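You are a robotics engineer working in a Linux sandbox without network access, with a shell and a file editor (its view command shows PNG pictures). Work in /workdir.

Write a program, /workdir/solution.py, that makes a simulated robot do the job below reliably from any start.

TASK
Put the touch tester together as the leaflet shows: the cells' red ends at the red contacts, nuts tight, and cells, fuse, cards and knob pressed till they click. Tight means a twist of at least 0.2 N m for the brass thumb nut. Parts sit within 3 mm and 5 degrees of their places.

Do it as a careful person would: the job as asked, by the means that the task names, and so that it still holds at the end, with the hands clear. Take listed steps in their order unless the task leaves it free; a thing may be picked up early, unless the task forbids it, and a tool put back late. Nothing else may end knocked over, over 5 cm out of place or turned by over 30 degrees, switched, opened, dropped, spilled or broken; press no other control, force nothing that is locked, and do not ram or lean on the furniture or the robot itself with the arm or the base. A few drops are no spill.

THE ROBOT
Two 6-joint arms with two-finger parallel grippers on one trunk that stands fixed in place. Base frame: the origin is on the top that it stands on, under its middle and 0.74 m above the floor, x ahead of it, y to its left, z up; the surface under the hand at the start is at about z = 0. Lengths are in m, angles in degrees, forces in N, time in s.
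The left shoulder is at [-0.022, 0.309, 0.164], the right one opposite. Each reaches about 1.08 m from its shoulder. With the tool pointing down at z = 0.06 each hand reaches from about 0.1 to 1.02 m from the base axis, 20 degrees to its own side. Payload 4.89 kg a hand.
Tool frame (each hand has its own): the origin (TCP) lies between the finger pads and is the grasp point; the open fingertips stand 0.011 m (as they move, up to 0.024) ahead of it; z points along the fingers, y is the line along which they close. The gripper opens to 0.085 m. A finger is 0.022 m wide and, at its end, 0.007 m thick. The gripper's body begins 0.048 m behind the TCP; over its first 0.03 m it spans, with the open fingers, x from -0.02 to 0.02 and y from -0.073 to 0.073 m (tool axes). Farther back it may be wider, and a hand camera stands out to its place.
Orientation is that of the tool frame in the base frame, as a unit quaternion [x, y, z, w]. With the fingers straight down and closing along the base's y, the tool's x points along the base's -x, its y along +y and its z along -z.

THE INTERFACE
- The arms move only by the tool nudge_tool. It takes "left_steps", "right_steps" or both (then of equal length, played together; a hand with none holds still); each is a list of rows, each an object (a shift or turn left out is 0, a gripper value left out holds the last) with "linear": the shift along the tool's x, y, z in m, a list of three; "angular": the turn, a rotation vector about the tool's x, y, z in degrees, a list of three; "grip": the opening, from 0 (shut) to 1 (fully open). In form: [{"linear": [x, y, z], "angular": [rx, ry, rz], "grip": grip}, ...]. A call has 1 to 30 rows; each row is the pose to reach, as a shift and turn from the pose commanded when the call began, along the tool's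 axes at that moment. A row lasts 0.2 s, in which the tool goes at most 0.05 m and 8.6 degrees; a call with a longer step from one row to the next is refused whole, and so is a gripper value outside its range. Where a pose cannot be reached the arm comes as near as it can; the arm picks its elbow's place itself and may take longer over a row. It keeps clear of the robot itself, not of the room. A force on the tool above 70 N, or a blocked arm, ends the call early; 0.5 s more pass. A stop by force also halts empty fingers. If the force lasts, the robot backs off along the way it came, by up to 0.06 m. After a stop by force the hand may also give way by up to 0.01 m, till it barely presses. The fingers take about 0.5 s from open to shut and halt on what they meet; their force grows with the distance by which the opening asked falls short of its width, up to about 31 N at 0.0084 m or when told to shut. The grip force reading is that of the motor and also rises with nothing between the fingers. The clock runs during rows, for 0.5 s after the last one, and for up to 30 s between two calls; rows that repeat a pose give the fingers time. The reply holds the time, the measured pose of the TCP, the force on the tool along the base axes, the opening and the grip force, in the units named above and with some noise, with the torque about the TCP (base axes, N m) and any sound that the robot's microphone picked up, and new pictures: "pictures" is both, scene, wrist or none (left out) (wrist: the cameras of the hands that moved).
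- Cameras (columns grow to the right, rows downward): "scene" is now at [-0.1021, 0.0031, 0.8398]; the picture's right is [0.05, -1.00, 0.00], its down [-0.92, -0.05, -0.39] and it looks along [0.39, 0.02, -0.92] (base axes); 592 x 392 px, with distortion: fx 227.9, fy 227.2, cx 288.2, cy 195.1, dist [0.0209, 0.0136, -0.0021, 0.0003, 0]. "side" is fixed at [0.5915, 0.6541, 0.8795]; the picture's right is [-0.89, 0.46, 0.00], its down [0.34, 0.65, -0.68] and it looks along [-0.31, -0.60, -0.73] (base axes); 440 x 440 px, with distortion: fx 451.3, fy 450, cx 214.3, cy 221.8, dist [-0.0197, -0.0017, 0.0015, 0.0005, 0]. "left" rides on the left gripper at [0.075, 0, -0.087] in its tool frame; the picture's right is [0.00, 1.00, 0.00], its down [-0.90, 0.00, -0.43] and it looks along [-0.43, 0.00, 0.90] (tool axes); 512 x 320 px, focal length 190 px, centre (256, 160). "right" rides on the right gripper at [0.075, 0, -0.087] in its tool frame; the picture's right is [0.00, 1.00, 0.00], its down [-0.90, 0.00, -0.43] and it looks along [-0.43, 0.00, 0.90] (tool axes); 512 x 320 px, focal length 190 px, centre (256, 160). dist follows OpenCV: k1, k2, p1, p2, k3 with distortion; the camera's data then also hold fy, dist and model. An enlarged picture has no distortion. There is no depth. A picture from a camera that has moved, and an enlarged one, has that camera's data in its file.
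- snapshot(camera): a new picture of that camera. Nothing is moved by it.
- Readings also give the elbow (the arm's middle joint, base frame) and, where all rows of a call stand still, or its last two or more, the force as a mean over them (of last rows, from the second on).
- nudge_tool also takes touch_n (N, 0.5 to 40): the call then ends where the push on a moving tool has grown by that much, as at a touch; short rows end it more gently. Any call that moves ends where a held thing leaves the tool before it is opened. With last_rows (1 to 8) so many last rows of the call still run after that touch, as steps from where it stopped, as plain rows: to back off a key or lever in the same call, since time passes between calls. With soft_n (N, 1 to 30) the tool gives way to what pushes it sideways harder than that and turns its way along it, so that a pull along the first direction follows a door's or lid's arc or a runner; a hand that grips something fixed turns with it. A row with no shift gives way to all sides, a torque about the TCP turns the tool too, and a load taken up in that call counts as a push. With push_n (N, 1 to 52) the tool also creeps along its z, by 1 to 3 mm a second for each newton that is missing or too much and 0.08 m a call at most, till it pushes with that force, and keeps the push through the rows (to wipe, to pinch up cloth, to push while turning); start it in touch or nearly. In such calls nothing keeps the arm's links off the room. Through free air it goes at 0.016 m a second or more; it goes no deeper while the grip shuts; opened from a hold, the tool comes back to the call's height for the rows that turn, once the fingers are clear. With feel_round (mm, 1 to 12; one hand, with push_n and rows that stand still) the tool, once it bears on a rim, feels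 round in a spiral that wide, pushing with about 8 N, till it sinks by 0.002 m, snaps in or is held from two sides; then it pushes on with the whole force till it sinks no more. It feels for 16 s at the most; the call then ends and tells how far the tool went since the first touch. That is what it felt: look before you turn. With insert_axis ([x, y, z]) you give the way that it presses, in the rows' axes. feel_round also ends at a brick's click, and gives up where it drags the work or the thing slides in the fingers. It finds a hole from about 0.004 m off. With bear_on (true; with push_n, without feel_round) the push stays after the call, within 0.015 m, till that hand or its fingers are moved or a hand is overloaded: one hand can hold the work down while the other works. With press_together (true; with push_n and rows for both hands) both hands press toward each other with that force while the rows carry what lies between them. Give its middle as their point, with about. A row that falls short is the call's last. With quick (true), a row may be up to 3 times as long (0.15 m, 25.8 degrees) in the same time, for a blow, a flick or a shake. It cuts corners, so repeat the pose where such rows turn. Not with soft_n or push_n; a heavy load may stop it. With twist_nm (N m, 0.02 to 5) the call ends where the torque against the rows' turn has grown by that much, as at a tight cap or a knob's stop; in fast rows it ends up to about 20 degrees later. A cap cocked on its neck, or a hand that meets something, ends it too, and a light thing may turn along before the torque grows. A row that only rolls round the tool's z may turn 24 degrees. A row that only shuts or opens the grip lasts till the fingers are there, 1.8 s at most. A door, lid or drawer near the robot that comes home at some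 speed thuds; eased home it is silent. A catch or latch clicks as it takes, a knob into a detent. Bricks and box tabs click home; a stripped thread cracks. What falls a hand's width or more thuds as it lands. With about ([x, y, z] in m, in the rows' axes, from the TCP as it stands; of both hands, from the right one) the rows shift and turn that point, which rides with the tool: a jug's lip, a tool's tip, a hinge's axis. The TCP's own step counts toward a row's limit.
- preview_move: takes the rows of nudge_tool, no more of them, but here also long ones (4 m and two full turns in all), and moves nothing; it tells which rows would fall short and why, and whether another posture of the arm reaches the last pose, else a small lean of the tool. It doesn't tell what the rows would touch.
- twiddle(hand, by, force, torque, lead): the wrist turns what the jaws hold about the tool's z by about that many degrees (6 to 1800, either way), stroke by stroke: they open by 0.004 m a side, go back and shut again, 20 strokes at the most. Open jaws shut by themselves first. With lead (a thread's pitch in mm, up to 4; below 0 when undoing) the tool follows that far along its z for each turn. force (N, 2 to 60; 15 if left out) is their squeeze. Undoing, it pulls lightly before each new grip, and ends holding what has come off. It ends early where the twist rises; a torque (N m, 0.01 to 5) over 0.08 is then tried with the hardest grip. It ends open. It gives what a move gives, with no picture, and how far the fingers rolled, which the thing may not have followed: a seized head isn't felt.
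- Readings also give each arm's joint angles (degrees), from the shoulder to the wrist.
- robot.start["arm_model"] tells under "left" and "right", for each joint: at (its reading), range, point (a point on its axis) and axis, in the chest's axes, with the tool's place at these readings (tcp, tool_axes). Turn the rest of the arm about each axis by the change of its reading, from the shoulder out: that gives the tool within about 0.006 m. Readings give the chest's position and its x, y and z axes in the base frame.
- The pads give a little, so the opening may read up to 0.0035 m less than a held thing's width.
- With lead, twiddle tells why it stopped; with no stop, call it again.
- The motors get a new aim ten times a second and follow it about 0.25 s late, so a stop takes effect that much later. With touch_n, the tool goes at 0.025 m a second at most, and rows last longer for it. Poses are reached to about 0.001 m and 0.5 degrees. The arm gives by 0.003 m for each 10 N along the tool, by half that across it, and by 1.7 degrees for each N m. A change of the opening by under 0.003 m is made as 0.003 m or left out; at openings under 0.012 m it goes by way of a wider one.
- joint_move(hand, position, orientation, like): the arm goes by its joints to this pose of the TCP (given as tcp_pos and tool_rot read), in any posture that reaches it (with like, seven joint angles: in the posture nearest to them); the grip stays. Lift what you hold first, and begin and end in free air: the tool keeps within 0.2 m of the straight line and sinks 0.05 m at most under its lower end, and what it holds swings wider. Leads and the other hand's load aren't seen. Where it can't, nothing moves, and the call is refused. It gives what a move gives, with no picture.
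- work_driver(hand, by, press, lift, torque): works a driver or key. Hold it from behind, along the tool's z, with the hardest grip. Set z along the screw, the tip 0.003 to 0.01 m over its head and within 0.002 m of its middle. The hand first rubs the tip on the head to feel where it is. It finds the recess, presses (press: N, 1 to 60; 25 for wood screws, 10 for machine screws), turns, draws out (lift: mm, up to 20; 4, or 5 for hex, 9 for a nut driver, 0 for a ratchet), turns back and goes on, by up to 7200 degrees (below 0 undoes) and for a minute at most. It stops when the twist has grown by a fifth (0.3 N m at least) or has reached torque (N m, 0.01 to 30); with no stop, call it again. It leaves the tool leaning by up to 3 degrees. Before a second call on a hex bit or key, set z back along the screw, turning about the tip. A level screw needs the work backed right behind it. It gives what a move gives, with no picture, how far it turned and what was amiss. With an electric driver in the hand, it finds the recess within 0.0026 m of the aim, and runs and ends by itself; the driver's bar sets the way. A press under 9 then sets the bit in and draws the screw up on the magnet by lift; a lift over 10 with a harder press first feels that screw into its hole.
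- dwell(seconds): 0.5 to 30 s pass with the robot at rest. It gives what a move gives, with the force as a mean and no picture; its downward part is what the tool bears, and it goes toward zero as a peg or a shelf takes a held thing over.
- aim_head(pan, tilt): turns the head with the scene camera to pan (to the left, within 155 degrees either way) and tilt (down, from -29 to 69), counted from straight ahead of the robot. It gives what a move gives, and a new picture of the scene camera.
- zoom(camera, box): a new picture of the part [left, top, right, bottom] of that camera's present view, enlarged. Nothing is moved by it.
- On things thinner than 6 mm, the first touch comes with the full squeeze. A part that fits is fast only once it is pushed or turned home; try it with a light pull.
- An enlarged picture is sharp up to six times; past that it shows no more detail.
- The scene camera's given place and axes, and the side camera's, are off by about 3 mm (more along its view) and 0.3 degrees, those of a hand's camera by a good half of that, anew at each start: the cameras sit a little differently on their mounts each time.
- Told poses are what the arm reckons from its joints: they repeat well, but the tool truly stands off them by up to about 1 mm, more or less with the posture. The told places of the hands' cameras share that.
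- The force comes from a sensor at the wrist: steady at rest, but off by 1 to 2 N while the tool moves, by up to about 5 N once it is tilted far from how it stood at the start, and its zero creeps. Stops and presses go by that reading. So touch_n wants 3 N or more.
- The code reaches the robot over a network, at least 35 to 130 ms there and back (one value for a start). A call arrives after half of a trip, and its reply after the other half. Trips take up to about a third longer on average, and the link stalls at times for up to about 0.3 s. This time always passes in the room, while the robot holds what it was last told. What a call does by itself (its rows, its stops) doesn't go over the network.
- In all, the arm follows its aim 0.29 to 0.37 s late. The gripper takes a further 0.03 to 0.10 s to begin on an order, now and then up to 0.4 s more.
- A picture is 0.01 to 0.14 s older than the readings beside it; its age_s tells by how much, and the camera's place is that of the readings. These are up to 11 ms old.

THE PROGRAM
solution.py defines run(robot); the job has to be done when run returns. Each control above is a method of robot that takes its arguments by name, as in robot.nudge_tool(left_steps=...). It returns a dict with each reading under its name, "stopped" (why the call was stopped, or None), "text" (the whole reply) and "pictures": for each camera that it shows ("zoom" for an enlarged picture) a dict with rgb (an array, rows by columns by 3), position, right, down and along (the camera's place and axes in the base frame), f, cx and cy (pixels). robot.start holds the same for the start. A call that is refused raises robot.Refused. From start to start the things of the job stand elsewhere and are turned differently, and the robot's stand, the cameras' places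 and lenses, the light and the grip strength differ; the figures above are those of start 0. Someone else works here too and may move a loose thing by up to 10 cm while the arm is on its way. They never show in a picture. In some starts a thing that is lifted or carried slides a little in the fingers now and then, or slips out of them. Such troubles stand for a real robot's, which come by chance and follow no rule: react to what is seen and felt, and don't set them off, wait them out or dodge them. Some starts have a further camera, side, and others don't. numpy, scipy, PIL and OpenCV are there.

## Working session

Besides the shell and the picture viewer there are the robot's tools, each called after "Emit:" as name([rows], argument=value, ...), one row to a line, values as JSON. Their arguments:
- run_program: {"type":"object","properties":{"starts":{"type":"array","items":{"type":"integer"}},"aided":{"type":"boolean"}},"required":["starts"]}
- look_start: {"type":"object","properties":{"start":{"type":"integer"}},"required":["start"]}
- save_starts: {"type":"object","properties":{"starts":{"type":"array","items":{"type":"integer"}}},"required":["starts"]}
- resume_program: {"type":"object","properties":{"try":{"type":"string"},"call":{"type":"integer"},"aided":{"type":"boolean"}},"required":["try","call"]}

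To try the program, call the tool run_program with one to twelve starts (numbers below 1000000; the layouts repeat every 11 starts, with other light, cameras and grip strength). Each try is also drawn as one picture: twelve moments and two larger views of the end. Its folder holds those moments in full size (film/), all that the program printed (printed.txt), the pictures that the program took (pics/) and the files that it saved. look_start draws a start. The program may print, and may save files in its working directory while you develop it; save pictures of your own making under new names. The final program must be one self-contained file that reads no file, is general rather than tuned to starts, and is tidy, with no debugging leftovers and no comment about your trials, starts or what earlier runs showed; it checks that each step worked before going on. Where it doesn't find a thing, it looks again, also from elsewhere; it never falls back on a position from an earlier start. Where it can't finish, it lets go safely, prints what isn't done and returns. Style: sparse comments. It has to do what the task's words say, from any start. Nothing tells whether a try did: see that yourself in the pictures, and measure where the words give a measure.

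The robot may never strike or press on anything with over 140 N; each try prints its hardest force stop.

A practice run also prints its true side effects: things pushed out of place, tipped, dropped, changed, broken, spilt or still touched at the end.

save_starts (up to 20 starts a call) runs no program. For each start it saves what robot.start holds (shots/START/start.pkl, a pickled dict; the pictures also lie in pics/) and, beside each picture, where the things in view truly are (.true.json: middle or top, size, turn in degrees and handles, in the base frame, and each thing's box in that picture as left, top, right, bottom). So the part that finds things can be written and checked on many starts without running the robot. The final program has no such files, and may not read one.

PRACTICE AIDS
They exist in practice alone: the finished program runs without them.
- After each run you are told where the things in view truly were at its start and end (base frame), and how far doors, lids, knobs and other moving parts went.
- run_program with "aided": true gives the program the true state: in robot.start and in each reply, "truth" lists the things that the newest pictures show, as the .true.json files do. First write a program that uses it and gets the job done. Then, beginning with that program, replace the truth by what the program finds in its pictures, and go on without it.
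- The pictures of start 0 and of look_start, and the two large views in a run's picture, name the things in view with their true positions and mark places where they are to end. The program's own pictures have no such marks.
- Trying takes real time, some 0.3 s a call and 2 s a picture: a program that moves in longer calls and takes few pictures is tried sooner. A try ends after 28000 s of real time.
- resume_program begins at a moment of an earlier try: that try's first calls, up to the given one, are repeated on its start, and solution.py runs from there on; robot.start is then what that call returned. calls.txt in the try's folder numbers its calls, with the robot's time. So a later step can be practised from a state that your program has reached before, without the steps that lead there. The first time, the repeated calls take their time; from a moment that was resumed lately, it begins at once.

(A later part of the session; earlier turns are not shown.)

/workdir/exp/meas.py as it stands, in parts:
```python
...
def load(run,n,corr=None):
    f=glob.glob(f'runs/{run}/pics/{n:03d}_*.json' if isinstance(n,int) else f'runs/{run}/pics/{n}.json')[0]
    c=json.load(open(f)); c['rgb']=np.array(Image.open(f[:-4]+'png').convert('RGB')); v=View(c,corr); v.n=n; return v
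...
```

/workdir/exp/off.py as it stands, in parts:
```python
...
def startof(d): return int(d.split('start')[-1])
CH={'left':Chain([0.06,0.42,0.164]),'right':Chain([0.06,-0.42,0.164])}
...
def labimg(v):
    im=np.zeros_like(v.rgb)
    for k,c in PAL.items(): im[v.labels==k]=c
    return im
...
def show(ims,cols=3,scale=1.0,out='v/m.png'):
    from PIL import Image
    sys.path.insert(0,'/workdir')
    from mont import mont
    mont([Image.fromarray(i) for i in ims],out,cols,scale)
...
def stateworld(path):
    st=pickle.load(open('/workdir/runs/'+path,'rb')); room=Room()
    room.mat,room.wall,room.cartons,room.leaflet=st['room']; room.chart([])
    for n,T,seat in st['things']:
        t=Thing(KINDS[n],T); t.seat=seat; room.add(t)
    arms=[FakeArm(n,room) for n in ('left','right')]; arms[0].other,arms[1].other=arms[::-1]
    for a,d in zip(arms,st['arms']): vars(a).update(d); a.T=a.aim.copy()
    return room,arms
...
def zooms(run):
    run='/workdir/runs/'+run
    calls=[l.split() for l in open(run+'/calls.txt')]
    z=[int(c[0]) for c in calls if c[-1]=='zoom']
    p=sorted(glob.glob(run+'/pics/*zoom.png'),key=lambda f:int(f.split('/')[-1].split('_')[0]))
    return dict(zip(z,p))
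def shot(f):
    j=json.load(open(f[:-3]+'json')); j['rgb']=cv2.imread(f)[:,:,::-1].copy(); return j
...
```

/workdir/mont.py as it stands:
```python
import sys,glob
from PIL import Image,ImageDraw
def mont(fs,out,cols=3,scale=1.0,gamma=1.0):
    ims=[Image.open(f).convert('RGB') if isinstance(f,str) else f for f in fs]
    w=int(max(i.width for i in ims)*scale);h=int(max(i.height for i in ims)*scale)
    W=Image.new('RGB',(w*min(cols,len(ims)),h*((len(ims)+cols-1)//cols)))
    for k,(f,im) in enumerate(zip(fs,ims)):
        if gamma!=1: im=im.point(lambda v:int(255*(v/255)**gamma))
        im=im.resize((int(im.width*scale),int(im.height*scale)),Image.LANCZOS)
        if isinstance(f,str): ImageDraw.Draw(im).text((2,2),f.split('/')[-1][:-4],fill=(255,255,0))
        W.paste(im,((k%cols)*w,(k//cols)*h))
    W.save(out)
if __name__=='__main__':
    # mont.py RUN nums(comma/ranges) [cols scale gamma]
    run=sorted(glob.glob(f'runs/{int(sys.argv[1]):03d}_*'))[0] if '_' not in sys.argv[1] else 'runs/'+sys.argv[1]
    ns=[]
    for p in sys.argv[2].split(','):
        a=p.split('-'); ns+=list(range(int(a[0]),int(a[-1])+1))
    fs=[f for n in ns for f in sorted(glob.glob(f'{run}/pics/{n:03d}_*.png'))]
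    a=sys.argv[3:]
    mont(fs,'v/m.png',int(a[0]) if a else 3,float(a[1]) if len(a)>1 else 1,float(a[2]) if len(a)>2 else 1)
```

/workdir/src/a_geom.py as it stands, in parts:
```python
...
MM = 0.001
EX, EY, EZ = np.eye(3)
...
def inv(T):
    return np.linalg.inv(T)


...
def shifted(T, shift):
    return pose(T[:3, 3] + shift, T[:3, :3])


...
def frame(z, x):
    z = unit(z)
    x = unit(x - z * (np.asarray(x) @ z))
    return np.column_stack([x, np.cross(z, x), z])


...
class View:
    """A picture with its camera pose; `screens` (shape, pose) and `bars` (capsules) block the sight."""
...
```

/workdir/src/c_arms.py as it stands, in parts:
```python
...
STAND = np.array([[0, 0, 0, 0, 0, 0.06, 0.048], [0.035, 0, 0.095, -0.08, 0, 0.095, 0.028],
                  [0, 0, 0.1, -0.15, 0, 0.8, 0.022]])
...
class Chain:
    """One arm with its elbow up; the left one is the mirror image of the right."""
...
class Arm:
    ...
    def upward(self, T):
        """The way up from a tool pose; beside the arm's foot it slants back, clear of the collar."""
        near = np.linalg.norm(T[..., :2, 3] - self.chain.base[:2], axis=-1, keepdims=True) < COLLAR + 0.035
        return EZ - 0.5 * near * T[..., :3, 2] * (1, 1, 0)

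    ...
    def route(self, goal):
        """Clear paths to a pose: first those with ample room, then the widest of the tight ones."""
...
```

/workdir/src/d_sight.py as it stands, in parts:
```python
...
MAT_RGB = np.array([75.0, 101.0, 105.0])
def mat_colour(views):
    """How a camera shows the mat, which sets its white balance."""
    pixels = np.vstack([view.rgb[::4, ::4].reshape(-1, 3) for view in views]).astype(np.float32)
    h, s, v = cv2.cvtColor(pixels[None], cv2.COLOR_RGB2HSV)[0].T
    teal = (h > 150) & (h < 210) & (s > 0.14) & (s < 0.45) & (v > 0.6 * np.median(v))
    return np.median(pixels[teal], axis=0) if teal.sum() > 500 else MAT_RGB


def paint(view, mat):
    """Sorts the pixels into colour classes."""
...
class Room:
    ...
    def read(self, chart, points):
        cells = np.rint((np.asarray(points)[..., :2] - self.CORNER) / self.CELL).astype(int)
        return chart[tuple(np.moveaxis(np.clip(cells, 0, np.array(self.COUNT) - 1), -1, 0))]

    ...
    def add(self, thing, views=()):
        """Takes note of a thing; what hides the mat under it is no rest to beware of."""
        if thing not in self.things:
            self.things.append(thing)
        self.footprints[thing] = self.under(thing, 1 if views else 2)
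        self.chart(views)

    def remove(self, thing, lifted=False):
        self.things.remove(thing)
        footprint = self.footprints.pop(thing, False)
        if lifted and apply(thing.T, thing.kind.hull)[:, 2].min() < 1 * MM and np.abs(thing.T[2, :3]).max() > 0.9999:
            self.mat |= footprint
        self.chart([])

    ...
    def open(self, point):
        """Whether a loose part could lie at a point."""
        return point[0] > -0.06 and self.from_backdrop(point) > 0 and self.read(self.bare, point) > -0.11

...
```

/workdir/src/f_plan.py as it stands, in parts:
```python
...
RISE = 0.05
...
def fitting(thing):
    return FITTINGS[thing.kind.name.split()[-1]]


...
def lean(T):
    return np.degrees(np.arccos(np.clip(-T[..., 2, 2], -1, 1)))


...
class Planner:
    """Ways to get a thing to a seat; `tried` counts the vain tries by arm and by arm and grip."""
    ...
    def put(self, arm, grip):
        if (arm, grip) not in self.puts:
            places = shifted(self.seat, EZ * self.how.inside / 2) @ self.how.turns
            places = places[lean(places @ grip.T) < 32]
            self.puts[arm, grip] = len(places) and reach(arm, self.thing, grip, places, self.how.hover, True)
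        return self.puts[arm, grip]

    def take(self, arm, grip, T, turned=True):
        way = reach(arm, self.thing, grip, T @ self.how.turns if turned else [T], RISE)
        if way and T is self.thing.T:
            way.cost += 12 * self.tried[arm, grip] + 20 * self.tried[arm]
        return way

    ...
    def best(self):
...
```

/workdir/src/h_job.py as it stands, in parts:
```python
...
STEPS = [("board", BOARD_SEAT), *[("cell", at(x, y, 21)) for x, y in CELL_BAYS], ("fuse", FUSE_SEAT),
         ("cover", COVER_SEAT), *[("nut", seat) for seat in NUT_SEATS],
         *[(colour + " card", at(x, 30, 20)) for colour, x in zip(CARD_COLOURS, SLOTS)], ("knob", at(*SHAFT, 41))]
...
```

```bash
cd /workdir && cat > exp/q15.py <<'E'
# routes with a load, with and without the allowance for sag
exec(open('/workdir/exp/off.py').read())
s0=pickle.load(open('/workdir/shots/0/start.pkl','rb'))
for n in CH: CH[n]=Chain(np.add(s0['arm_model'][n]['point'][0],s0['chest position']))
runs={}
for d in sorted(glob.glob('/workdir/runs/04[25]_start*')):
    if os.path.exists(d+'/s12.st'): runs[startof(d)%11]=d.split('/')[-1]
for L,run in sorted(runs.items()):
  for step in map(int,sys.argv[1:]):
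    name,seat=STEPS[step]; out=[]
    for new in (0,1):
        room,arms=stateworld(f'{run}/s{step}.st'); ch=[t for t in room.things if t.kind.name=='chassis'][0]
        for a in arms: a.T=a.aim=a.home.copy()
        t=[t for t in room.things if t.kind.name==name and t.seat is None][0]; how=fitting(t)
        t.kind.sag=0.2*t.kind.reach*new
        if name=='cover': how.hover=0.064 if new else 0.034
        p=Planner(arms,t,ch.T@seat,collections.Counter()).best()
        if not p or p.staging or p.meeting or p.slide is not None: out.append('indirect'); continue
        arm=p.arm; room.remove(t); arm.load=(t,inv(p.grip.T)); arm.width=p.grip.width
        arm.T=arm.aim=shifted(p.take.T,arm.upward(p.take.T)*RISE); level=frame(-EZ,p.put.T[:3,0]); r=[]; t0=time.time()
        for aside in (*how.asides,(0,0)):
            spot=shifted(p.put.T,EZ*how.hover+level[:,:2]@aside*MM); path=next(arm.route(spot),None)
            r.append('X' if path is None else '%d/%d'%(np.linalg.norm(np.diff(path[:,:3,3],axis=0),axis=1).sum()*1000,path[:,2,3].max()*1000))
            if path is not None: arm.T=arm.aim=spot
        out.append(f'{arm.name[0]} c{p.cost:.0f} lean {lean(p.put.T):.0f} '+' '.join(r)+' %.1fs'%(time.time()-t0))
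    print(L,name,' | '.join(out),flush=True)
E
python exp/q15.py 4
```

```text
0 cover l c11 lean 0 246/120 200/102 148/102 110/102 0.1s | l c11 lean 0 232/139 200/132 148/132 110/132 0.1s
1 cover l c39 lean 20 216/120 200/104 148/104 110/104 0.1s | l c39 lean 20 264/170 200/134 148/134 110/134 0.1s
2 cover l c10 lean 0 272/120 200/103 148/103 110/103 0.1s | l c10 lean 0 340/170 200/133 148/133 110/133 0.1s
3 cover l c4 lean 0 390/170 200/103 148/103 110/103 0.1s | l c4 lean 0 500/240 200/133 148/133 110/133 0.1s
4 cover l c44 lean 20 226/113 200/104 148/104 110/104 0.1s | l c44 lean 20 289/170 200/134 148/134 110/134 0.1s
5 cover r c2 lean 0 431/246 208/119 148/103 110/103 1.0s | r c2 lean 0 431/262 420/266 148/133 110/133 1.3s
6 cover l c5 lean 0 684/356 200/103 148/103 110/103 2.5s | l c5 lean 0 614/320 200/133 148/133 110/133 1.5s
7 cover l c26 lean 10 425/170 200/104 371/201 110/104 0.8s | l c26 lean 10 581/308 200/134 504/320 110/134 1.4s
8 cover l c53 lean 30 216/120 200/103 148/103 110/103 0.1s | l c53 lean 30 273/170 200/133 148/133 110/133 0.1s
9 cover indirect | indirect
10 cover r c2 lean 0 311/125 200/102 148/102 110/102 0.1s | r c2 lean 0 398/229 200/132 148/132 110/132 3.2s
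```

```bash
cd /workdir && sed -i "s#stateworld(f'{run}/s{step}.st')#stateworld(f'{run}/s{max(step,0)}.st')#" exp/q15.py && ls runs/045_start98/*.st | tr '\n' ' '; timeout 550 python exp/q15.py 1 5 6 9 11
```

```text
runs/045_start98/s1.st runs/045_start98/s10.st runs/045_start98/s11.st runs/045_start98/s12.st runs/045_start98/s2.st runs/045_start98/s3.st runs/045_start98/s4.st runs/045_start98/s5.st runs/045_start98/s6.st runs/045_start98/s7.st runs/045_start98/s8.st runs/045_start98/s9.st 0 cell r c15 lean 0 419/122 64/100 43/100 0.0s | r c15 lean 0 419/122 64/100 43/100 0.0s
0 nut l c33 lean 20 509/120 64/101 43/101 0.1s | l c33 lean 20 509/120 64/101 43/101 0.1s
0 nut l c61 lean 30 547/158 64/102 43/102 0.1s | l c61 lean 30 547/158 64/102 43/102 0.1s
0 yellow card r c17 lean 0 329/138 64/132 43/132 0.1s | r c17 lean 0 402/170 64/132 43/132 0.1s
0 knob l c53 lean 30 568/120 64/109 43/109 0.1s | l c53 lean 30 568/120 64/109 43/109 0.1s
1 cell r c15 lean 0 534/122 64/97 43/97 0.1s | r c15 lean 0 534/122 64/97 43/97 0.1s
1 nut l c35 lean 20 628/120 64/102 43/102 0.1s | l c35 lean 20 628/120 64/102 43/102 0.1s
1 nut l c24 lean 10 525/124 64/102 43/102 0.1s | l c24 lean 10 540/120 64/102 43/102 0.1s
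1 yellow card r c18 lean 0 342/148 64/131 43/131 0.0s | r c18 lean 0 342/148 64/131 43/131 0.0s
1 knob l c8 lean 0 460/120 64/108 43/108 0.1s | l c8 lean 0 460/120 64/108 43/108 0.1s
2 cell r c86 lean 30 460/120 64/101 43/101 0.0s | r c86 lean 30 460/120 64/101 43/101 0.0s
2 nut l c2 lean 0 467/120 64/100 43/100 0.0s | l c2 lean 0 467/120 64/100 43/100 0.0s
2 nut l c2 lean 0 568/120 64/101 43/101 0.1s | l c2 lean 0 568/120 64/101 43/101 0.1s
2 yellow card r c9 lean 0 328/137 64/132 43/132 0.1s | r c9 lean 0 328/137 64/132 43/132 0.1s
2 knob indirect | indirect
3 cell r c87 lean 30 465/120 64/101 43/101 0.0s | r c87 lean 30 465/120 64/101 43/101 0.0s
3 nut l c25 lean 10 343/120 64/101 43/101 0.0s | l c25 lean 10 343/120 64/101 43/101 0.0s
3 nut l c49 lean 30 630/120 64/102 43/102 0.1s | l c49 lean 30 630/120 64/102 43/102 0.1s
3 yellow card r c11 lean 0 322/141 64/132 43/132 0.0s | r c11 lean 0 334/147 64/132 43/132 0.1s
3 knob indirect | indirect
4 cell r c5 lean 0 433/120 64/99 43/99 0.1s | r c5 lean 0 433/120 64/99 43/99 0.0s
4 nut l c56 lean 30 550/120 64/102 43/102 0.1s | l c56 lean 30 550/120 64/102 43/102 0.1s
4 nut l c19 lean 10 542/120 64/102 43/102 0.1s | l c19 lean 10 542/120 64/102 43/102 0.1s
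4 yellow card r c18 lean 0 279/137 64/132 43/132 0.1s | r c18 lean 0 279/137 139/170 43/132 0.1s
4 knob l c4 lean 0 473/120 64/109 43/109 0.1s | l c4 lean 0 473/120 85/120 65/120 0.1s
5 cell r c7 lean 0 599/120 64/98 43/98 0.0s | r c7 lean 0 599/120 64/98 43/98 0.0s
5 nut l c38 lean 20 446/144 64/102 43/102 0.0s | l c38 lean 20 446/144 64/102 43/102 0.0s
5 nut r c21 lean 0 571/184 103/120 43/101 0.1s | r c21 lean 0 571/184 64/101 43/101 0.1s
5 yellow card r c16 lean 0 380/170 64/132 43/133 0.1s | r c16 lean 0 380/170 140/170 43/133 0.1s
5 knob r c18 lean 0 475/162 64/109 43/109 0.0s | r c18 lean 0 475/162 64/111 76/120 0.1s
6 cell r c7 lean 0 663/120 64/98 43/98 0.0s | r c7 lean 0 663/120 64/98 43/98 0.0s
6 nut l c19 lean 10 256/120 64/102 43/102 0.1s | l c19 lean 10 256/120 64/102 43/102 0.0s
6 nut l c68 lean 30 505/120 64/102 43/102 0.0s | l c68 lean 30 505/120 64/102 43/102 0.0s
6 yellow card r c16 lean 0 289/140 64/132 43/132 0.0s | r c16 lean 0 296/143 64/132 43/132 0.1s
6 knob l c68 lean 30 909/169 64/109 43/109 0.1s | l c68 lean 30 909/169 64/109 43/109 0.1s
7 cell r c56 lean 20 785/211 303/114 43/99 1.2s | r c56 lean 20 785/211 303/114 43/99 2.4s
7 nut l c18 lean 10 434/120 64/102 43/102 0.0s | l c18 lean 10 434/120 64/102 43/102 0.0s
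7 nut l c21 lean 10 627/120 64/102 43/102 0.1s | l c21 lean 10 627/120 64/102 43/102 0.1s
7 yellow card l c11 lean 0 246/142 64/132 43/132 0.0s | l c11 lean 0 257/146 64/132 43/132 0.1s
7 knob l c1 lean 0 608/120 64/108 43/108 0.0s | l c1 lean 0 608/120 64/108 43/108 0.0s
8 cell r c4 lean 0 404/120 64/98 43/98 0.0s | r c4 lean 0 404/120 64/98 43/98 0.0s
8 nut r c44 lean 20 X X X 9.5s | r c44 lean 20 X X X 9.5s
8 nut l c24 lean 10 652/120 64/102 43/102 0.1s | l c24 lean 10 652/120 64/102 43/102 0.1s
8 yellow card r c10 lean 0 350/142 64/131 43/131 0.1s | r c10 lean 0 350/142 64/131 43/131 0.1s
8 knob indirect | indirect
9 cell r c103 lean 10 429/140 64/99 43/99 0.1s | r c103 lean 10 429/140 64/99 43/99 0.0s
9 nut l c3 lean 0 482/120 64/102 43/102 0.0s | l c3 lean 0 482/120 64/102 43/102 0.0s
9 nut l c22 lean 10 456/120 64/102 43/102 0.0s | l c22 lean 10 456/120 64/102 43/102 0.0s
9 yellow card l c11 lean 0 324/154 64/132 43/133 0.1s | l c11 lean 0 397/170 139/170 43/133 0.1s
9 knob l c11 lean 0 447/120 64/109 43/109 0.0s | l c11 lean 0 447/120 87/120 76/120 0.1s
10 cell r c11 lean 0 520/120 64/98 43/98 0.0s | r c11 lean 0 520/120 64/98 43/98 0.0s
10 nut l c48 lean 30 487/131 64/102 43/102 0.0s | l c48 lean 30 487/131 64/102 43/102 0.0s
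10 nut l c40 lean 10 597/120 97/120 43/103 0.1s | l c40 lean 10 597/120 97/120 43/103 0.1s
10 yellow card r c27 lean 10 303/135 64/132 43/132 0.1s | r c27 lean 10 392/170 64/132 43/132 0.1s
10 knob l c58 lean 30 514/120 64/109 43/109 0.0s | l c58 lean 30 514/120 85/120 65/120 0.1s
```

```bash
cd /workdir && cat pic.py; awk '{print $1,$2,$4}' runs/057_start147/calls.txt | sed -n 800,925p | awk '{printf "%s:%s:%s ",$1,$2,substr($3,1,4)}'
```

```text
# pic.py RUN from to [cols scale gamma] : montage of the zoom pictures taken between two call numbers
import sys,glob
from mont import mont
run=glob.glob('/workdir/runs/'+sys.argv[1])[0]
calls=[l.split() for l in open(run+'/calls.txt')]
z=[int(c[0]) for c in calls if c[-1]=='zoom']
p=sorted(glob.glob(run+'/pics/*zoom.png'),key=lambda f:int(f.split('/')[-1].split('_')[0]))
fs=[(a,f) for a,f in zip(z,p) if int(sys.argv[2])<=a<=int(sys.argv[3])]
print([a for a,_ in fs]); a=sys.argv[4:]
mont([f for _,f in fs],'/workdir/v/m.png',int(a[0]) if a else 3,float(a[1]) if len(a)>1 else 0.8,float(a[2]) if len(a)>2 else 0.8)
800:1363.0:nudg 801:1364.1:nudg 802:1365.2:nudg 803:1369.6:nudg 804:1371.3:nudg 805:1373.0:nudg 806:1374.8:nudg 807:1374.9:prev 808:1377.4:nudg 809:1377.4:zoom 810:1378.8:nudg 811:1380.1:nudg 812:1385.7:nudg 813:1388.2:nudg 814:1389.3:nudg 815:1391.7:nudg 816:1393.6:nudg 817:1393.7:prev 818:1397.2:nudg 819:1397.3:prev 820:1400.0:nudg 821:1400.0:zoom 822:1400.2:prev 823:1401.7:nudg 824:1401.7:zoom 825:1402.4:prev 826:1405.3:nudg 827:1405.4:prev 828:1411.1:nudg 829:1411.2:zoom 830:1411.3:prev 831:1414.4:nudg 832:1414.5:zoom 833:1416.6:prev 834:1423.1:nudg 835:1424.6:nudg 836:1424.7:prev 837:1427.4:nudg 838:1427.4:zoom 839:1428.5:dwel 840:1429.6:dwel 841:1429.7:prev 842:1431.0:nudg 843:1431.1:zoom 844:1431.3:prev 845:1432.8:nudg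 846:1432.8:zoom 847:1434.3:prev 848:1437.0:nudg 849:1437.1:prev 850:1442.8:nudg 851:1442.9:zoom 852:1443.0:prev 853:1446.1:nudg 854:1447.2:nudg 855:1447.2:zoom 856:1449.7:prev 857:1455.8:nudg 858:1456.9:nudg 859:1458.4:nudg 860:1458.4:prev 861:1461.1:nudg 862:1461.2:zoom 863:1462.2:dwel 864:1463.3:dwel 865:1463.4:prev 866:1464.7:nudg 867:1464.8:zoom 868:1464.9:prev 869:1466.4:nudg 870:1466.5:zoom 871:1468.5:nudg 872:1468.6:prev 873:1470.1:nudg 874:1471.2:nudg 875:1471.3:zoom 876:1472.3:dwel 877:1473.4:dwel 878:1473.5:prev 879:1475.2:nudg 880:1475.3:zoom 881:1475.6:prev 882:1477.1:nudg 883:1477.1:zoom 884:1480.6:nudg 885:1480.6:prev 886:1482.5:nudg 887:1482.6:zoom 888:1483.7:dwel 889:1484.7:dwel 890:1484.8:prev 891:1486.1:nudg 892:1486.2:zoom 893:1486.3:prev 894:1487.8:nudg 895:1487.8:zoom 896:1490.1:nudg 897:1490.2:prev 898:1491.5:nudg 899:1491.5:zoom 900:1492.9:nudg 901:1494.2:nudg 902:1496.9:nudg 903:1499.6:nudg 904:1501.7:nudg 905:1501.8:prev 906:1505.9:nudg 907:1505.9:zoom 908:1506.0:prev 909:1507.5:nudg 910:1507.6:zoom 911:1508.0:prev 912:1509.3:nudg 913:1510.4:nudg 914:1511.5:nudg 915:1511.5:zoom 916:1513.0:nudg 917:1514.1:nudg 918:1515.2:nudg 919:1518.7:nudg 920:1520.8:nudg 921:1522.5:nudg 922:1524.3:nudg 923:1524.3:prev 924:1526.2:nudg 925:1526.3:zoom 
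```

```bash
cd /workdir && python pic.py 057_start147 815 912 5 0.5 0.8
```

```text
[821, 824, 829, 832, 838, 843, 846, 851, 855, 862, 867, 870, 875, 880, 883, 887, 892, 895, 899, 907, 910]
```

View /workdir/v/m.png

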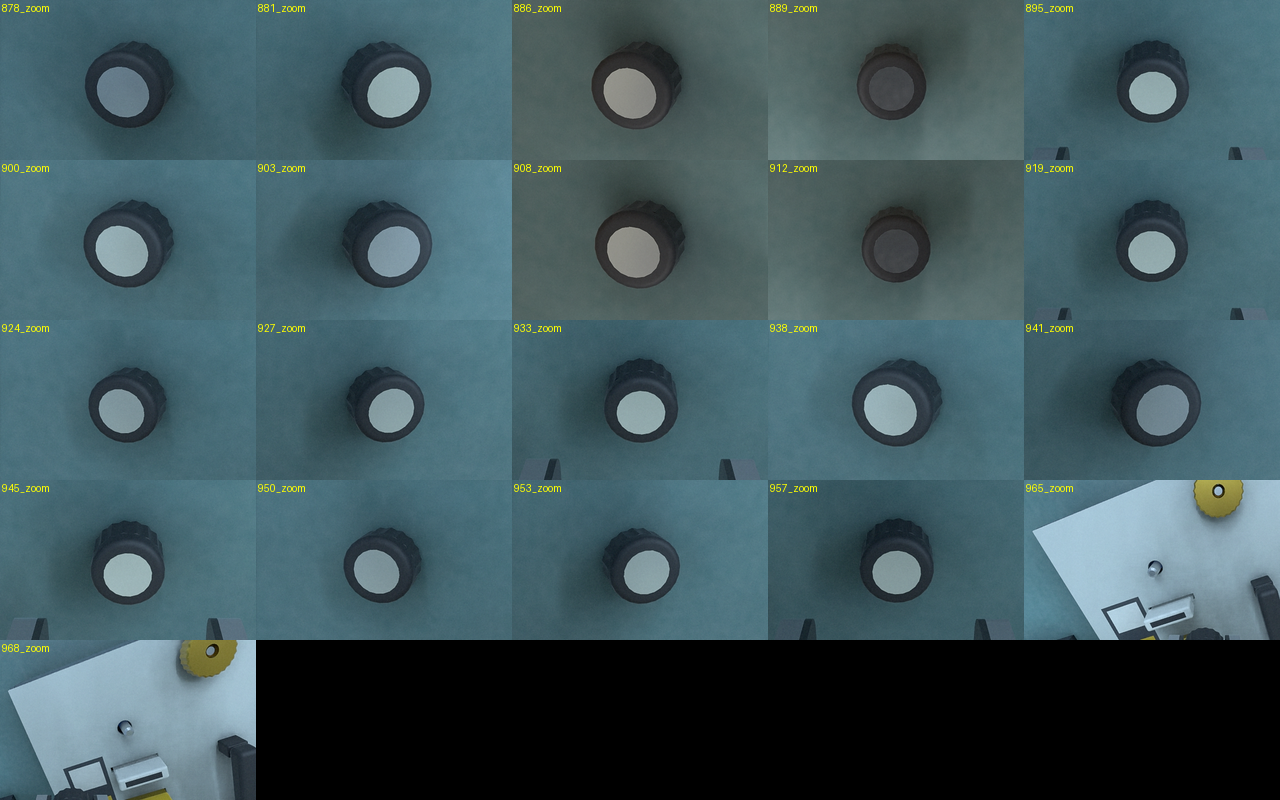

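```bash
cd /workdir && sed -n 1,350p src/d_sight.py
```

```text
# ---------------------------------------------------------------- finding things by colour

HUES = {MAT: (172, 202, 0.17, 0.43), RED: (335, 371, 0.4, 1.1), ORANGE: (11, 35, 0.4, 1.1), YELLOW: (35, 68, 0.33, 1.1),
        GREEN: (95, 160, 0.15, 1.1), BLUE: (210, 245, 0.46, 1.1), PURPLE: (250, 305, 0.3, 1.1)}
MAT_RGB = np.array([75.0, 101.0, 105.0])


def mat_colour(views):
    """How a camera shows the mat, which sets its white balance."""
    pixels = np.vstack([view.rgb[::4, ::4].reshape(-1, 3) for view in views]).astype(np.float32)
    h, s, v = cv2.cvtColor(pixels[None], cv2.COLOR_RGB2HSV)[0].T
    teal = (h > 150) & (h < 210) & (s > 0.14) & (s < 0.45) & (v > 0.6 * np.median(v))
    return np.median(pixels[teal], axis=0) if teal.sum() > 500 else MAT_RGB


def paint(view, mat):
    """Sorts the pixels into colour classes."""
    rgb = cv2.GaussianBlur((view.rgb * MAT_RGB / mat).astype(np.float32), (0, 0), 0.8)
    h, s, v = cv2.split(cv2.cvtColor(rgb, cv2.COLOR_RGB2HSV))
    labels = np.full(h.shape, GREY, np.uint16)
    for colour, (h0, h1, s0, s1) in HUES.items():
        labels[((h - h0) % 360 < h1 - h0) & (s > s0) & (s < s1) & (v > 26)] = colour
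    share = (labels == MAT).astype(np.float32)
    lit, cover = (cv2.GaussianBlur(cv2.resize(a, (64, 40), interpolation=cv2.INTER_AREA), (0, 0), 4)
                  for a in (share * v, share))
    light = cv2.resize((lit + 0.002 * MAT_RGB[2]) / (cover + 0.002), tuple(view.size))
    labels[(labels == MAT) & (v < 0.6 * light)] = GREY
    labels[(labels == GREY) & (s < 0.22) & (v > 1.08 * light)] = WHITE
    labels[(labels == GREY) & (s < 0.22) & (v > 0.75 * light)] |= PALE
    labels[(view.rgb[..., :2].min(2) > 240) & (view.rgb[..., 2] < 232)] = YELLOW  # glare on brass
    view.colours = labels
    blank(view)


def blank(view):
    """Labels the pixels by their colours, but for those that show the robot or a screen."""
    pixels = np.stack(np.meshgrid(np.arange(4, view.size[0], 8), np.arange(4, view.size[1], 8)), -1)
    hidden = view.blocked(view.on_level(pixels.reshape(-1, 2), 0.01)).reshape(pixels.shape[:2])
    view.labels = view.colours * cv2.resize((~hidden).astype(np.uint8), tuple(view.size), interpolation=cv2.INTER_NEAREST)


def expect(view, things):
    """Marks the pixels whose colours are those of known things."""
    coats = np.zeros_like(view.colours)
    for thing in things:
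        for colours, solid in thing.kind.coat:
            corners = np.clip(view.project(apply(thing.T, solid)), -9000, 9000).astype(np.int32)
            cv2.fillConvexPoly(coats, cv2.convexHull(corners), colours)
    spare = np.ones((2 * int(3 * MM * view.f / view.eye[2]) + 1,) * 2)
    coats = sum(cv2.dilate(coats & (1 << k), spare) for k in range(9))
    view.colours = np.where(view.colours & coats, view.colours | EXPECTED, view.colours % EXPECTED)
    view.labels = view.colours * (view.labels > 0)


def novel(labels, colours):
    return (labels & colours > 0) & (labels < EXPECTED)


def labels_of(view, pixels):
    x, y = np.moveaxis(np.clip(pixels, 0, view.size - 1).astype(int), -1, 0)
    return view.labels[y, x] * view.inside(pixels)


def labels_at(view, points):
    return labels_of(view, view.project(points))


def steepness(view, point):
    return max(0.0, unit(view.eye - point)[2])


def agreement(views, kind, poses):
    """How well the colours in the pictures agree with a kind of thing at each of the poses."""
    points = placed(poses, kind.probes)
    hits, seen = np.full(points.shape[:2], 0.01), np.full(points.shape[:2], 0.025)
    for view in views:
        labels, weight = labels_at(view, points), steepness(view, points.mean((0, 1))) ** 4
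        if len(poses) == 1:
            labels = labels * ~view.blocked(points[0], -1 * MM)
        hits += weight * (labels & kind.looks(view, poses) > 0)
        seen += weight * (labels > 0)
    return (hits / seen) @ kind.weights


def likeness(views, kind, poses):
    """The agreement, weighed by how well the outline of a small thing follows the edge of its colour."""
    marks = agreement(views, kind, poses)
    if kind.core:
        (colours, solid), ways = kind.coat[0], ring(0, 0, 1, 0, 12)[:, :2]
        best = np.argsort(-marks)[:2500]
        points, hits = placed(poses[best], solid), []
        for view in views:
            pixels = view.project(points)
            rim = np.take_along_axis(pixels, np.argmax(pixels @ ways.T, axis=1)[..., None], axis=1)
            runs = np.roll(rim, -1, axis=1) - rim
            lengths = np.linalg.norm(runs, axis=2, keepdims=True) + 1e-9
            outward = runs[..., ::-1] * (1, -1) / lengths * MM * view.f / math.dist(view.eye, points[0, 0])
            for part, step in itertools.product((0.2, 0.8), (-2.5, -1, 1, 2.5)):
                labels = labels_of(view, rim + part * runs + step * outward)
                right = np.where(labels > 0, labels & (colours if step < 0 else ANY - colours) > 0, 0.6)
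                hits.append(np.average(right, axis=1, weights=lengths[..., 0]))
        marks *= np.bincount(best, np.mean(hits, axis=0), len(marks))
    return marks


def shows(views, kind, T):
    """False if a picture shows other colours where the thing should be."""
    own = kind.colours & MAT == 0
    points = apply(T, kind.probes[own])
    for view in views:
        labels = labels_at(view, points) * ~view.blocked(points, -1 * MM)
        if kind.weights[own] @ ((labels & kind.looks(view, T[None])[0, own] > 0) - 0.45 * (labels > 0)) < -0.03:
            return False
    return True


def floor_under(point, known):
    """The height of the mat, or else of the tester's floor or cover, under a point."""
    decks = [(thing, apply(inv(thing.T), point)) for thing in known if thing.kind.deck]
    return max((apply(thing.T, (x, y, thing.kind.deck))[2] for thing, (x, y, _) in decks
                if abs(x) < 0.105 and abs(y) < 0.09), default=0.0)


def at_rest(kind, T, known):
    """Takes out of a pose the turns that a round thing does not show, the noise if it lies flat on a floor,
    and the lean of a card in a slot, which would jam if drawn out so."""
    middle, R = apply(T, kind.shape.middle), T[:3, :3]
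    if kind.axis is not None and abs(R[2] @ kind.axis) < 0.95:
        side = R.T @ unit(np.cross(EZ, R @ kind.axis))
        R = R @ frame(kind.axis, side) @ frame(kind.axis, EY).T
    k = np.argmax(np.abs(R[2]))
    level = rot(np.degrees(np.cross(R[:, k] * np.sign(R[2, k]), EZ))) @ R
    height = floor_under(middle, known) - ((kind.shape.points - kind.shape.middle) @ level[2]).min()
    grounded = abs(middle[2] - height) < 2.2 * MM
    if grounded and math.acos(min(1, abs(R[2, k]))) < (3.6 if kind.axis is EZ else 1.8) * MM / kind.reach:
        R, middle[2] = level, height
    elif kind.standing and R[2, 2] > 0.995:
        R = level
    return pose(middle - R @ kind.shape.middle, R)


def facing(views, point, reach, most=6):
    """The pictures that show the surroundings of a point best."""
    spots = point + np.vstack([ring(0, 0, r * reach, 0, 6) for r in (0.1, 0.5, 0.9)])
    worth = [np.mean(labels_at(view, spots) > 0) * steepness(view, point) ** 3 for view in views]
    return [views[k] for k in np.argsort(worth)[::-1][:most] if worth[k] > 0.12 * max(worth) > 0]


def sites(views, kind, floor, least):
    """Places where one of the kind's telling patches shows that is not part of a known thing,
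    each with its sights: (eye, ray, possible middles)."""
    found = []
    for view, (colours, middles, area) in itertools.product(views, kind.patches):
        gaps = np.ones((1 + int(1.5 * MM * view.f / view.eye[2]),) * 2)
        mask = cv2.morphologyEx(novel(view.colours, colours).astype(np.uint8), cv2.MORPH_CLOSE, gaps)
        _, patch, stats, centres = cv2.connectedComponentsWithStats(mask)
        hidden = np.bincount(patch[view.labels == 0], minlength=len(stats))
        stats[hidden > 0.4 * stats[:, 4], 4] = 0
        stats, pixels = stats[1:], centres[1:] + 0.5
        points = view.on_level(pixels, floor + apply(kind.rests[0], middles[0])[2])
        areas = stats[:, 4] * ((points - view.eye) @ view.T[:3, 2] / view.f / MM) ** 2
        whole = view.inside(stats[:, :2], 1) & view.inside(stats[:, :2] + stats[:, 2:4], 1)
        for k in np.flatnonzero((areas > least * area[0]) & (areas < area[1]) & (stats[:, 4] > 5)):
            worth = steepness(view, points[k]) - 0.3 * (not whole[k])
            found.append((worth, points[k], (view.eye, view.rays(pixels[k]), middles)))
    groups = []
    for worth, point, sight in sorted(found, key=lambda f: -f[0]):
        group = next((g for p, g in groups if np.linalg.norm(p - point) < 0.014), None)
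        if group is not None:
            group.append(sight)
        elif worth > 0.35:
            groups.append((point, [sight]))
    return groups


def guesses(kind, rest, sights, lifts):
    """Poses, for one way of lying, that put a telling patch where it is seen."""
    turned = turns(EZ, kind.yaws) @ rest
    poses = []
    for eye, ray, middles in sights:
        for middle, lift in itertools.product(middles, lifts):
            point = eye + ray * (apply(rest, middle)[2] + lift - eye[2]) / ray[2]
            poses.append(turned.copy())
            poses[-1][:, :3, 3] = point - turned[:, :3, :3] @ middle
    return np.concatenate(poses)


def pale_edges(view, pixel):
    """For six directions, how plainly an edge between pale shades runs near each pixel."""
    dx, dy = (cv2.Sobel(view.tone.mean(2), cv2.CV_32F, *order) for order in ((1, 0), (0, 1)))
    strength, way = 1 - 2.5 / (2.5 + dx * dx + dy * dy), np.arctan2(dy, dx) * 6 / np.pi
    pale = cv2.erode((view.labels & (WHITE | PALE) > 0).astype(np.uint8), np.ones((5, 5)))
    near = np.ones((1 + 2 * round(1.2 * MM / pixel),) * 2)
    edges = np.array([cv2.dilate(strength * pale * (np.abs((way - k + 3) % 6 - 3) < 0.75), near) for k in range(6)])
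    return np.where(pale, edges - 0.7 * np.roll(edges, 3, axis=0), 0.15)


def traces(views, kind, cover, allowed):
    """Guesses, by its edges alone, at the pose of a white thing on the white cover."""
    spots = apply(cover.T, grid(np.arange(-99, 100, 3), np.arange(-84, 85, 3), [cover.kind.deck / MM]) * MM)
    spots = spots[[allowed(spot) for spot in spots]]
    if not len(spots):
        return []
    rests = [shifted(rest, -apply(rest, kind.shape.middle) * (1, 1, 0)) for rest in kind.rests[1:]]
    attitudes = np.concatenate([turns(EZ, range(0, 360, 8)) @ rest for rest in rests])
    marks, middle = np.zeros((len(attitudes), len(spots))), spots.mean(0)
    for view in facing(views, middle, 0.03, 2):
        pixel = math.dist(view.eye, middle) / view.f
        edges, open_view = pale_edges(view, pixel), copy.copy(view)
        open_view.screens = []
        for row, T in zip(marks, attitudes):
            _, _, points, normals = edge_samples(open_view, kind.shape, shifted(T, middle), 5 * MM / pixel)
            x, y = np.moveaxis(np.clip(view.project(spots[:, None] + apply(T, points)), 0, view.size - 1).astype(int), -1, 0)
            ways = np.rint(np.arctan2(normals[:, 1], normals[:, 0]) * 6 / np.pi).astype(int) % 6
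            row += edges[ways, y, x].sum(1) / (len(points) + 10)
    poses = np.array([shifted(T, spots[k]) for T, k in zip(attitudes, marks.argmax(1))])
    return [T for _, T in unlike_best(kind, poses, marks.max(1) * agreement(views, kind, poses), 8)]


def unlike_best(kind, poses, marks, count):
    """The marks and poses of the best guesses that differ in their attitudes."""
    best = []
    for _ in range(count):
        k = np.argmax(marks)
        best.append((marks[k], poses[k]))
        turn = poses[k, :3, :3].T @ poses[:, :3, :3]
        alike = np.trace(turn, axis1=1, axis2=2) > 2.6 if kind.axis is None else turn @ kind.axis @ kind.axis > 0.85
        marks = np.where(alike, 0, marks)
    return best


def jiggle(views, kind, T, judge, tumbled):
    """Tries small shifts and turns for a better agreement of colours."""
    chance = np.random.default_rng(0)
    middle = apply(T, kind.shape.middle)
    for scale in (1.0, 1.0, 0.5) if tumbled else (1.0, 0.5):
        steps = chance.normal(0, scale * (1.0 * MM + 0.03 * kind.reach), (300 if tumbled else 120, 6))
        steps *= 1 if tumbled else (1, 1, 0, 0, 0, 1)
        steps[0] = 0
        poses = np.tile(np.eye(4), (len(steps), 1, 1))
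        poses[:, :3, :3] = Rotation.from_rotvec(steps[:, 3:] / max(kind.reach, 0.01 if tumbled else 0.02)).as_matrix()
        poses[:, :3, 3] = middle + steps[:, :3]
        poses = poses @ shifted(T, -middle)
        marks = judge(views, kind, poses)
        best = poses[marks >= marks.max() - 0.012]
        T = blend(best) if gap(best[0], best[-1])[1] < 15 else best[0]
    return T


def silhouette(view, colours):
    """The picture reduced to its filled patches of some colours."""
    patches = cv2.findContours(novel(view.labels, colours).astype(np.uint8), cv2.RETR_EXTERNAL, cv2.CHAIN_APPROX_NONE)[0]
    filled = cv2.drawContours(np.zeros(view.rgb.shape, np.uint8), patches, -1, (5, 5, 5), -1)
    plain = copy.copy(view)
    plain.tone = cv2.GaussianBlur(filled.astype(np.float32), (0, 0), 1.0)
    return plain


def refine(views, kind, T, slack, doubt, axes=None, shape=None):
    """Fits a pose that may be off by `doubt`, both directly and by way of the thing's silhouette."""
    if not views:
        return T, 0.0
    pixel = np.mean([np.linalg.norm(view.eye - apply(T, kind.shape.middle)) / view.f for view in views])
    shape = shape or (kind.standing if kind.standing and T[2, 2] > 0.9 else kind.shape)
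    fits = [fit(views, shape, T, slack, np.clip(doubt / pixel, 2.5, 10), axes)]
    if kind.core:
        colours, core = kind.core
        rough = fit([silhouette(view, colours) for view in views], core, T, slack, max(2 * doubt / pixel, 3), axes)[0]
        fits += [fit(views, shape, rough @ flat(EZ * 0, a), slack, np.clip(0.6 * MM / pixel, 2, 5), axes) for a in kind.phases]
    return max(fits, key=lambda f: f[1])


def sighting(views, kind, T, known):
    """The mark and the fitted pose of a thing that is thought to lie at a pose. It loses marks for being sunk
    into what it lies on, or high in the air."""
    middle = apply(T, kind.shape.middle)
    T, score = refine(facing(views, middle, kind.reach, 3), kind, T, kind.slack, 1.5 * MM + 0.02 * kind.reach)
    floor = 0.0 if kind.standing and T[2, 2] > 0.9 else floor_under(apply(T, kind.shape.middle), known)
    height = apply(T, kind.hull)[:, 2].min() - floor
    doubt = 0.014 * min(math.dist(view.eye, middle) for view in views) + 0.02 * kind.reach
    amiss = np.clip(-height / doubt, 0, 1) ** 2 if height < 0.055 else 1
    return score * agreement(views, kind, T[None])[0] ** 2 * (1 - 0.3 * amiss), T


def locate(views, kind, known, allowed, count=3, floor=0.0, tumbled=False):
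    """Sightings of a kind of thing at places that `allowed` accepts, the best first. It lies in a usual way on or
    a little above `floor`, or else has tumbled into any attitude."""
    options = []
    for view in views:
        expect(view, known)
    for point, sights in sites(views, kind, floor, 0.4 if tumbled else 1):
        shown = facing(views, point, 1.5 * kind.reach + 0.01 * tumbled, 4) if allowed(point) else []
        best = []
        if shown and tumbled:
            poses = np.concatenate([guesses(kind, rest, sights[:1], np.arange(0, 0.056, 0.005)) for rest in kind.tumbles])
            best = [(mark, T, likeness) for mark, T in unlike_best(kind, poses, likeness(shown, kind, poses), 8)]
        for rest in kind.rests if shown and not tumbled else ():
            poses = guesses(kind, rest, sights[:2], floor + kind.lifts)
            judge = agreement if rest is kind.rests[0] else likeness
            best += [(agreement(shown, kind, T[None])[0], T, judge)
                     for _, T in unlike_best(kind, poses, judge(shown, kind, poses), kind.tries)]
        if best and max(guess[0] for guess in best) > (0.4 if tumbled else 0.55):
            options.append((max(guess[0] for guess in best), best, shown))
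    sightings = []
    for top, best, shown in sorted(options, key=lambda o: -o[0])[:count]:
        fits = [sighting(shown, kind, jiggle(shown, kind, T, judge, tumbled), known)
                for mark, T, judge in best if mark > top - 0.2]
        mark, T = max(fits, key=lambda f: f[0])
        sightings.append((mark * (0.9 if tumbled else 1), T))
    for cover in (thing for thing in known if thing.kind.name == "cover" and kind.name == "white card" and tumbled):
        fits = [sighting(views, kind, T, known) for T in traces(views, kind, cover, allowed)]
        sightings += [(mark * min(1.0, 2 * mark), T) for mark, T in fits]
    distinct = []
    for mark, T in sorted(sightings, key=lambda s: -s[0]):
        middle, within = apply(T, kind.shape.middle), apply(T, kind.probes[kind.colours & MAT == 0])
        if all(np.linalg.norm(middle - apply(U, kind.shape.middle)) > 0.014 for _, U in distinct) and \
                all(np.mean(thing.distance(within) < -1 * MM) < 0.25 for thing in known):
            distinct.append((mark, T))
    return distinct


# ---------------------------------------------------------------- the room

class Thing:
    """A part at a pose. `doubts` counts the vain tries to grip it, and is below zero if it has gone astray.
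    `misses` counts those that met nothing; `bumps` are the fingers' ends where they met something beside it.
    It is `caught` once it has clicked or taken its thread, and `balky` if it has to come out of its seat again."""

    def __init__(self, kind, T):
        self.kind, self.T = kind, T
        self.seat, self.caught, self.balky = None, False, False
        self.doubts, self.misses, self.bumps = 0, 0, []

    def bounds(self, spare):
        return self.middle + np.vstack([np.eye(3), -np.eye(3)]) * (0.75 * self.kind.reach + spare)

    @property
    def middle(self):
        return apply(self.T, self.kind.shape.middle)

    def distance(self, points):
        gaps = np.linalg.norm(points - self.middle, axis=1) - self.kind.reach
        near = gaps < 0.08
        if near.any():
            gaps[near] = np.maximum(gaps[near], self.kind.shape.distance(apply(inv(self.T), points[near])))
        return gaps
```

```bash
cd /workdir && cat > exp/q16.py <<'E'
# labels of a clean run's pictures: q16.py RUN calls...
exec(open('/workdir/exp/off.py').read())
run=sys.argv[1]; z=zooms(run); calls=sorted(z)
def view(c):
    v=View(shot(z[c])); v.screens=[]; v.bars=STAND; return v
# survey pictures: the first 4x4 for left and the next for right
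sv=[view(c) for c in calls[10:42]]
mats={'l':mat_colour(sv[:16]),'r':mat_colour(sv[16:28])}; print(mats)
ims=[]
for a in sys.argv[2:]:
    v=view(int(a[1:])); paint(v,mats[a[0]]); rgb=(v.rgb*MAT_RGB/mats[a[0]]).astype('f4'); hsv=cv2.cvtColor(cv2.GaussianBlur(rgb,(0,0),2),cv2.COLOR_RGB2HSV)
    print(a,'cap',hsv[185,256].round(2),'body',hsv[110,256].round(2),hsv[185,195].round(2),'mat',hsv[40,60].round(2),hsv[160,400].round(2))
    ims+=[np.clip(rgb,0,255).astype('u1'),labimg(v)]
show(ims,4,0.6)
E
python exp/q16.py 057_start147 l821 l824 l838 l862 l875 l887 l899 r829 r832 l846
```

```text
{'l': array([ 87., 117., 132.], dtype=float32), 'r': array([ 76.,  99., 100.], dtype=float32)}
l821 cap [191.5    0.25  92.12] body [199.51   0.32  42.08] [191.29   0.27  73.45] mat [186.58   0.42  76.85] [185.41   0.44  69.11]
l824 cap [161.02   0.18 133.47] body [203.06   0.36  38.93] [201.44   0.45  23.79] mat [185.01   0.42  75.43] [184.02   0.41  85.38]
l838 cap [159.87   0.17 133.42] body [200.04   0.44  26.16] [196.92   0.29  30.11] mat [185.11   0.42  73.43] [184.47   0.44  75.01]
l862 cap [158.34   0.17 132.22] body [200.66   0.42  27.01] [199.57   0.29  30.18] mat [184.65   0.41  74.13] [182.17   0.4   73.81]
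l875 cap [158.56   0.17 130.96] body [201.84   0.43  26.04] [195.26   0.31  29.48] mat [184.39   0.43  71.81] [183.59   0.4   73.38]
l887 cap [158.9    0.17 142.16] body [200.11   0.44  28.08] [193.74   0.27  33.04] mat [185.24   0.41  79.73] [181.43   0.4   80.05]
l899 cap [159.33   0.17 114.56] body [202.01   0.48  21.19] [198.09   0.31  24.73] mat [183.61   0.41  62.9 ] [182.78   0.42  63.77]
r829 cap [1.4762e+02 4.0000e-02 1.1919e+02] body [2.0238e+02 1.0000e-01 2.3770e+01] [1.1633e+02 4.0000e-02 1.3071e+02] mat [178.02   0.24  76.38] [184.93   0.27  71.59]
r832 cap [2.1041e+02 1.4000e-01 5.9010e+01] body [36.68  0.09 23.58] [2.2453e+02 8.0000e-02 3.9200e+01] mat [181.76   0.25  80.96] [182.26   0.26  79.04]
l846 cap [182.92   0.2  114.57] body [204.05   0.41  30.92] [193.2    0.31  22.37] mat [185.23   0.41  78.62] [186.57   0.4   95.67]
```

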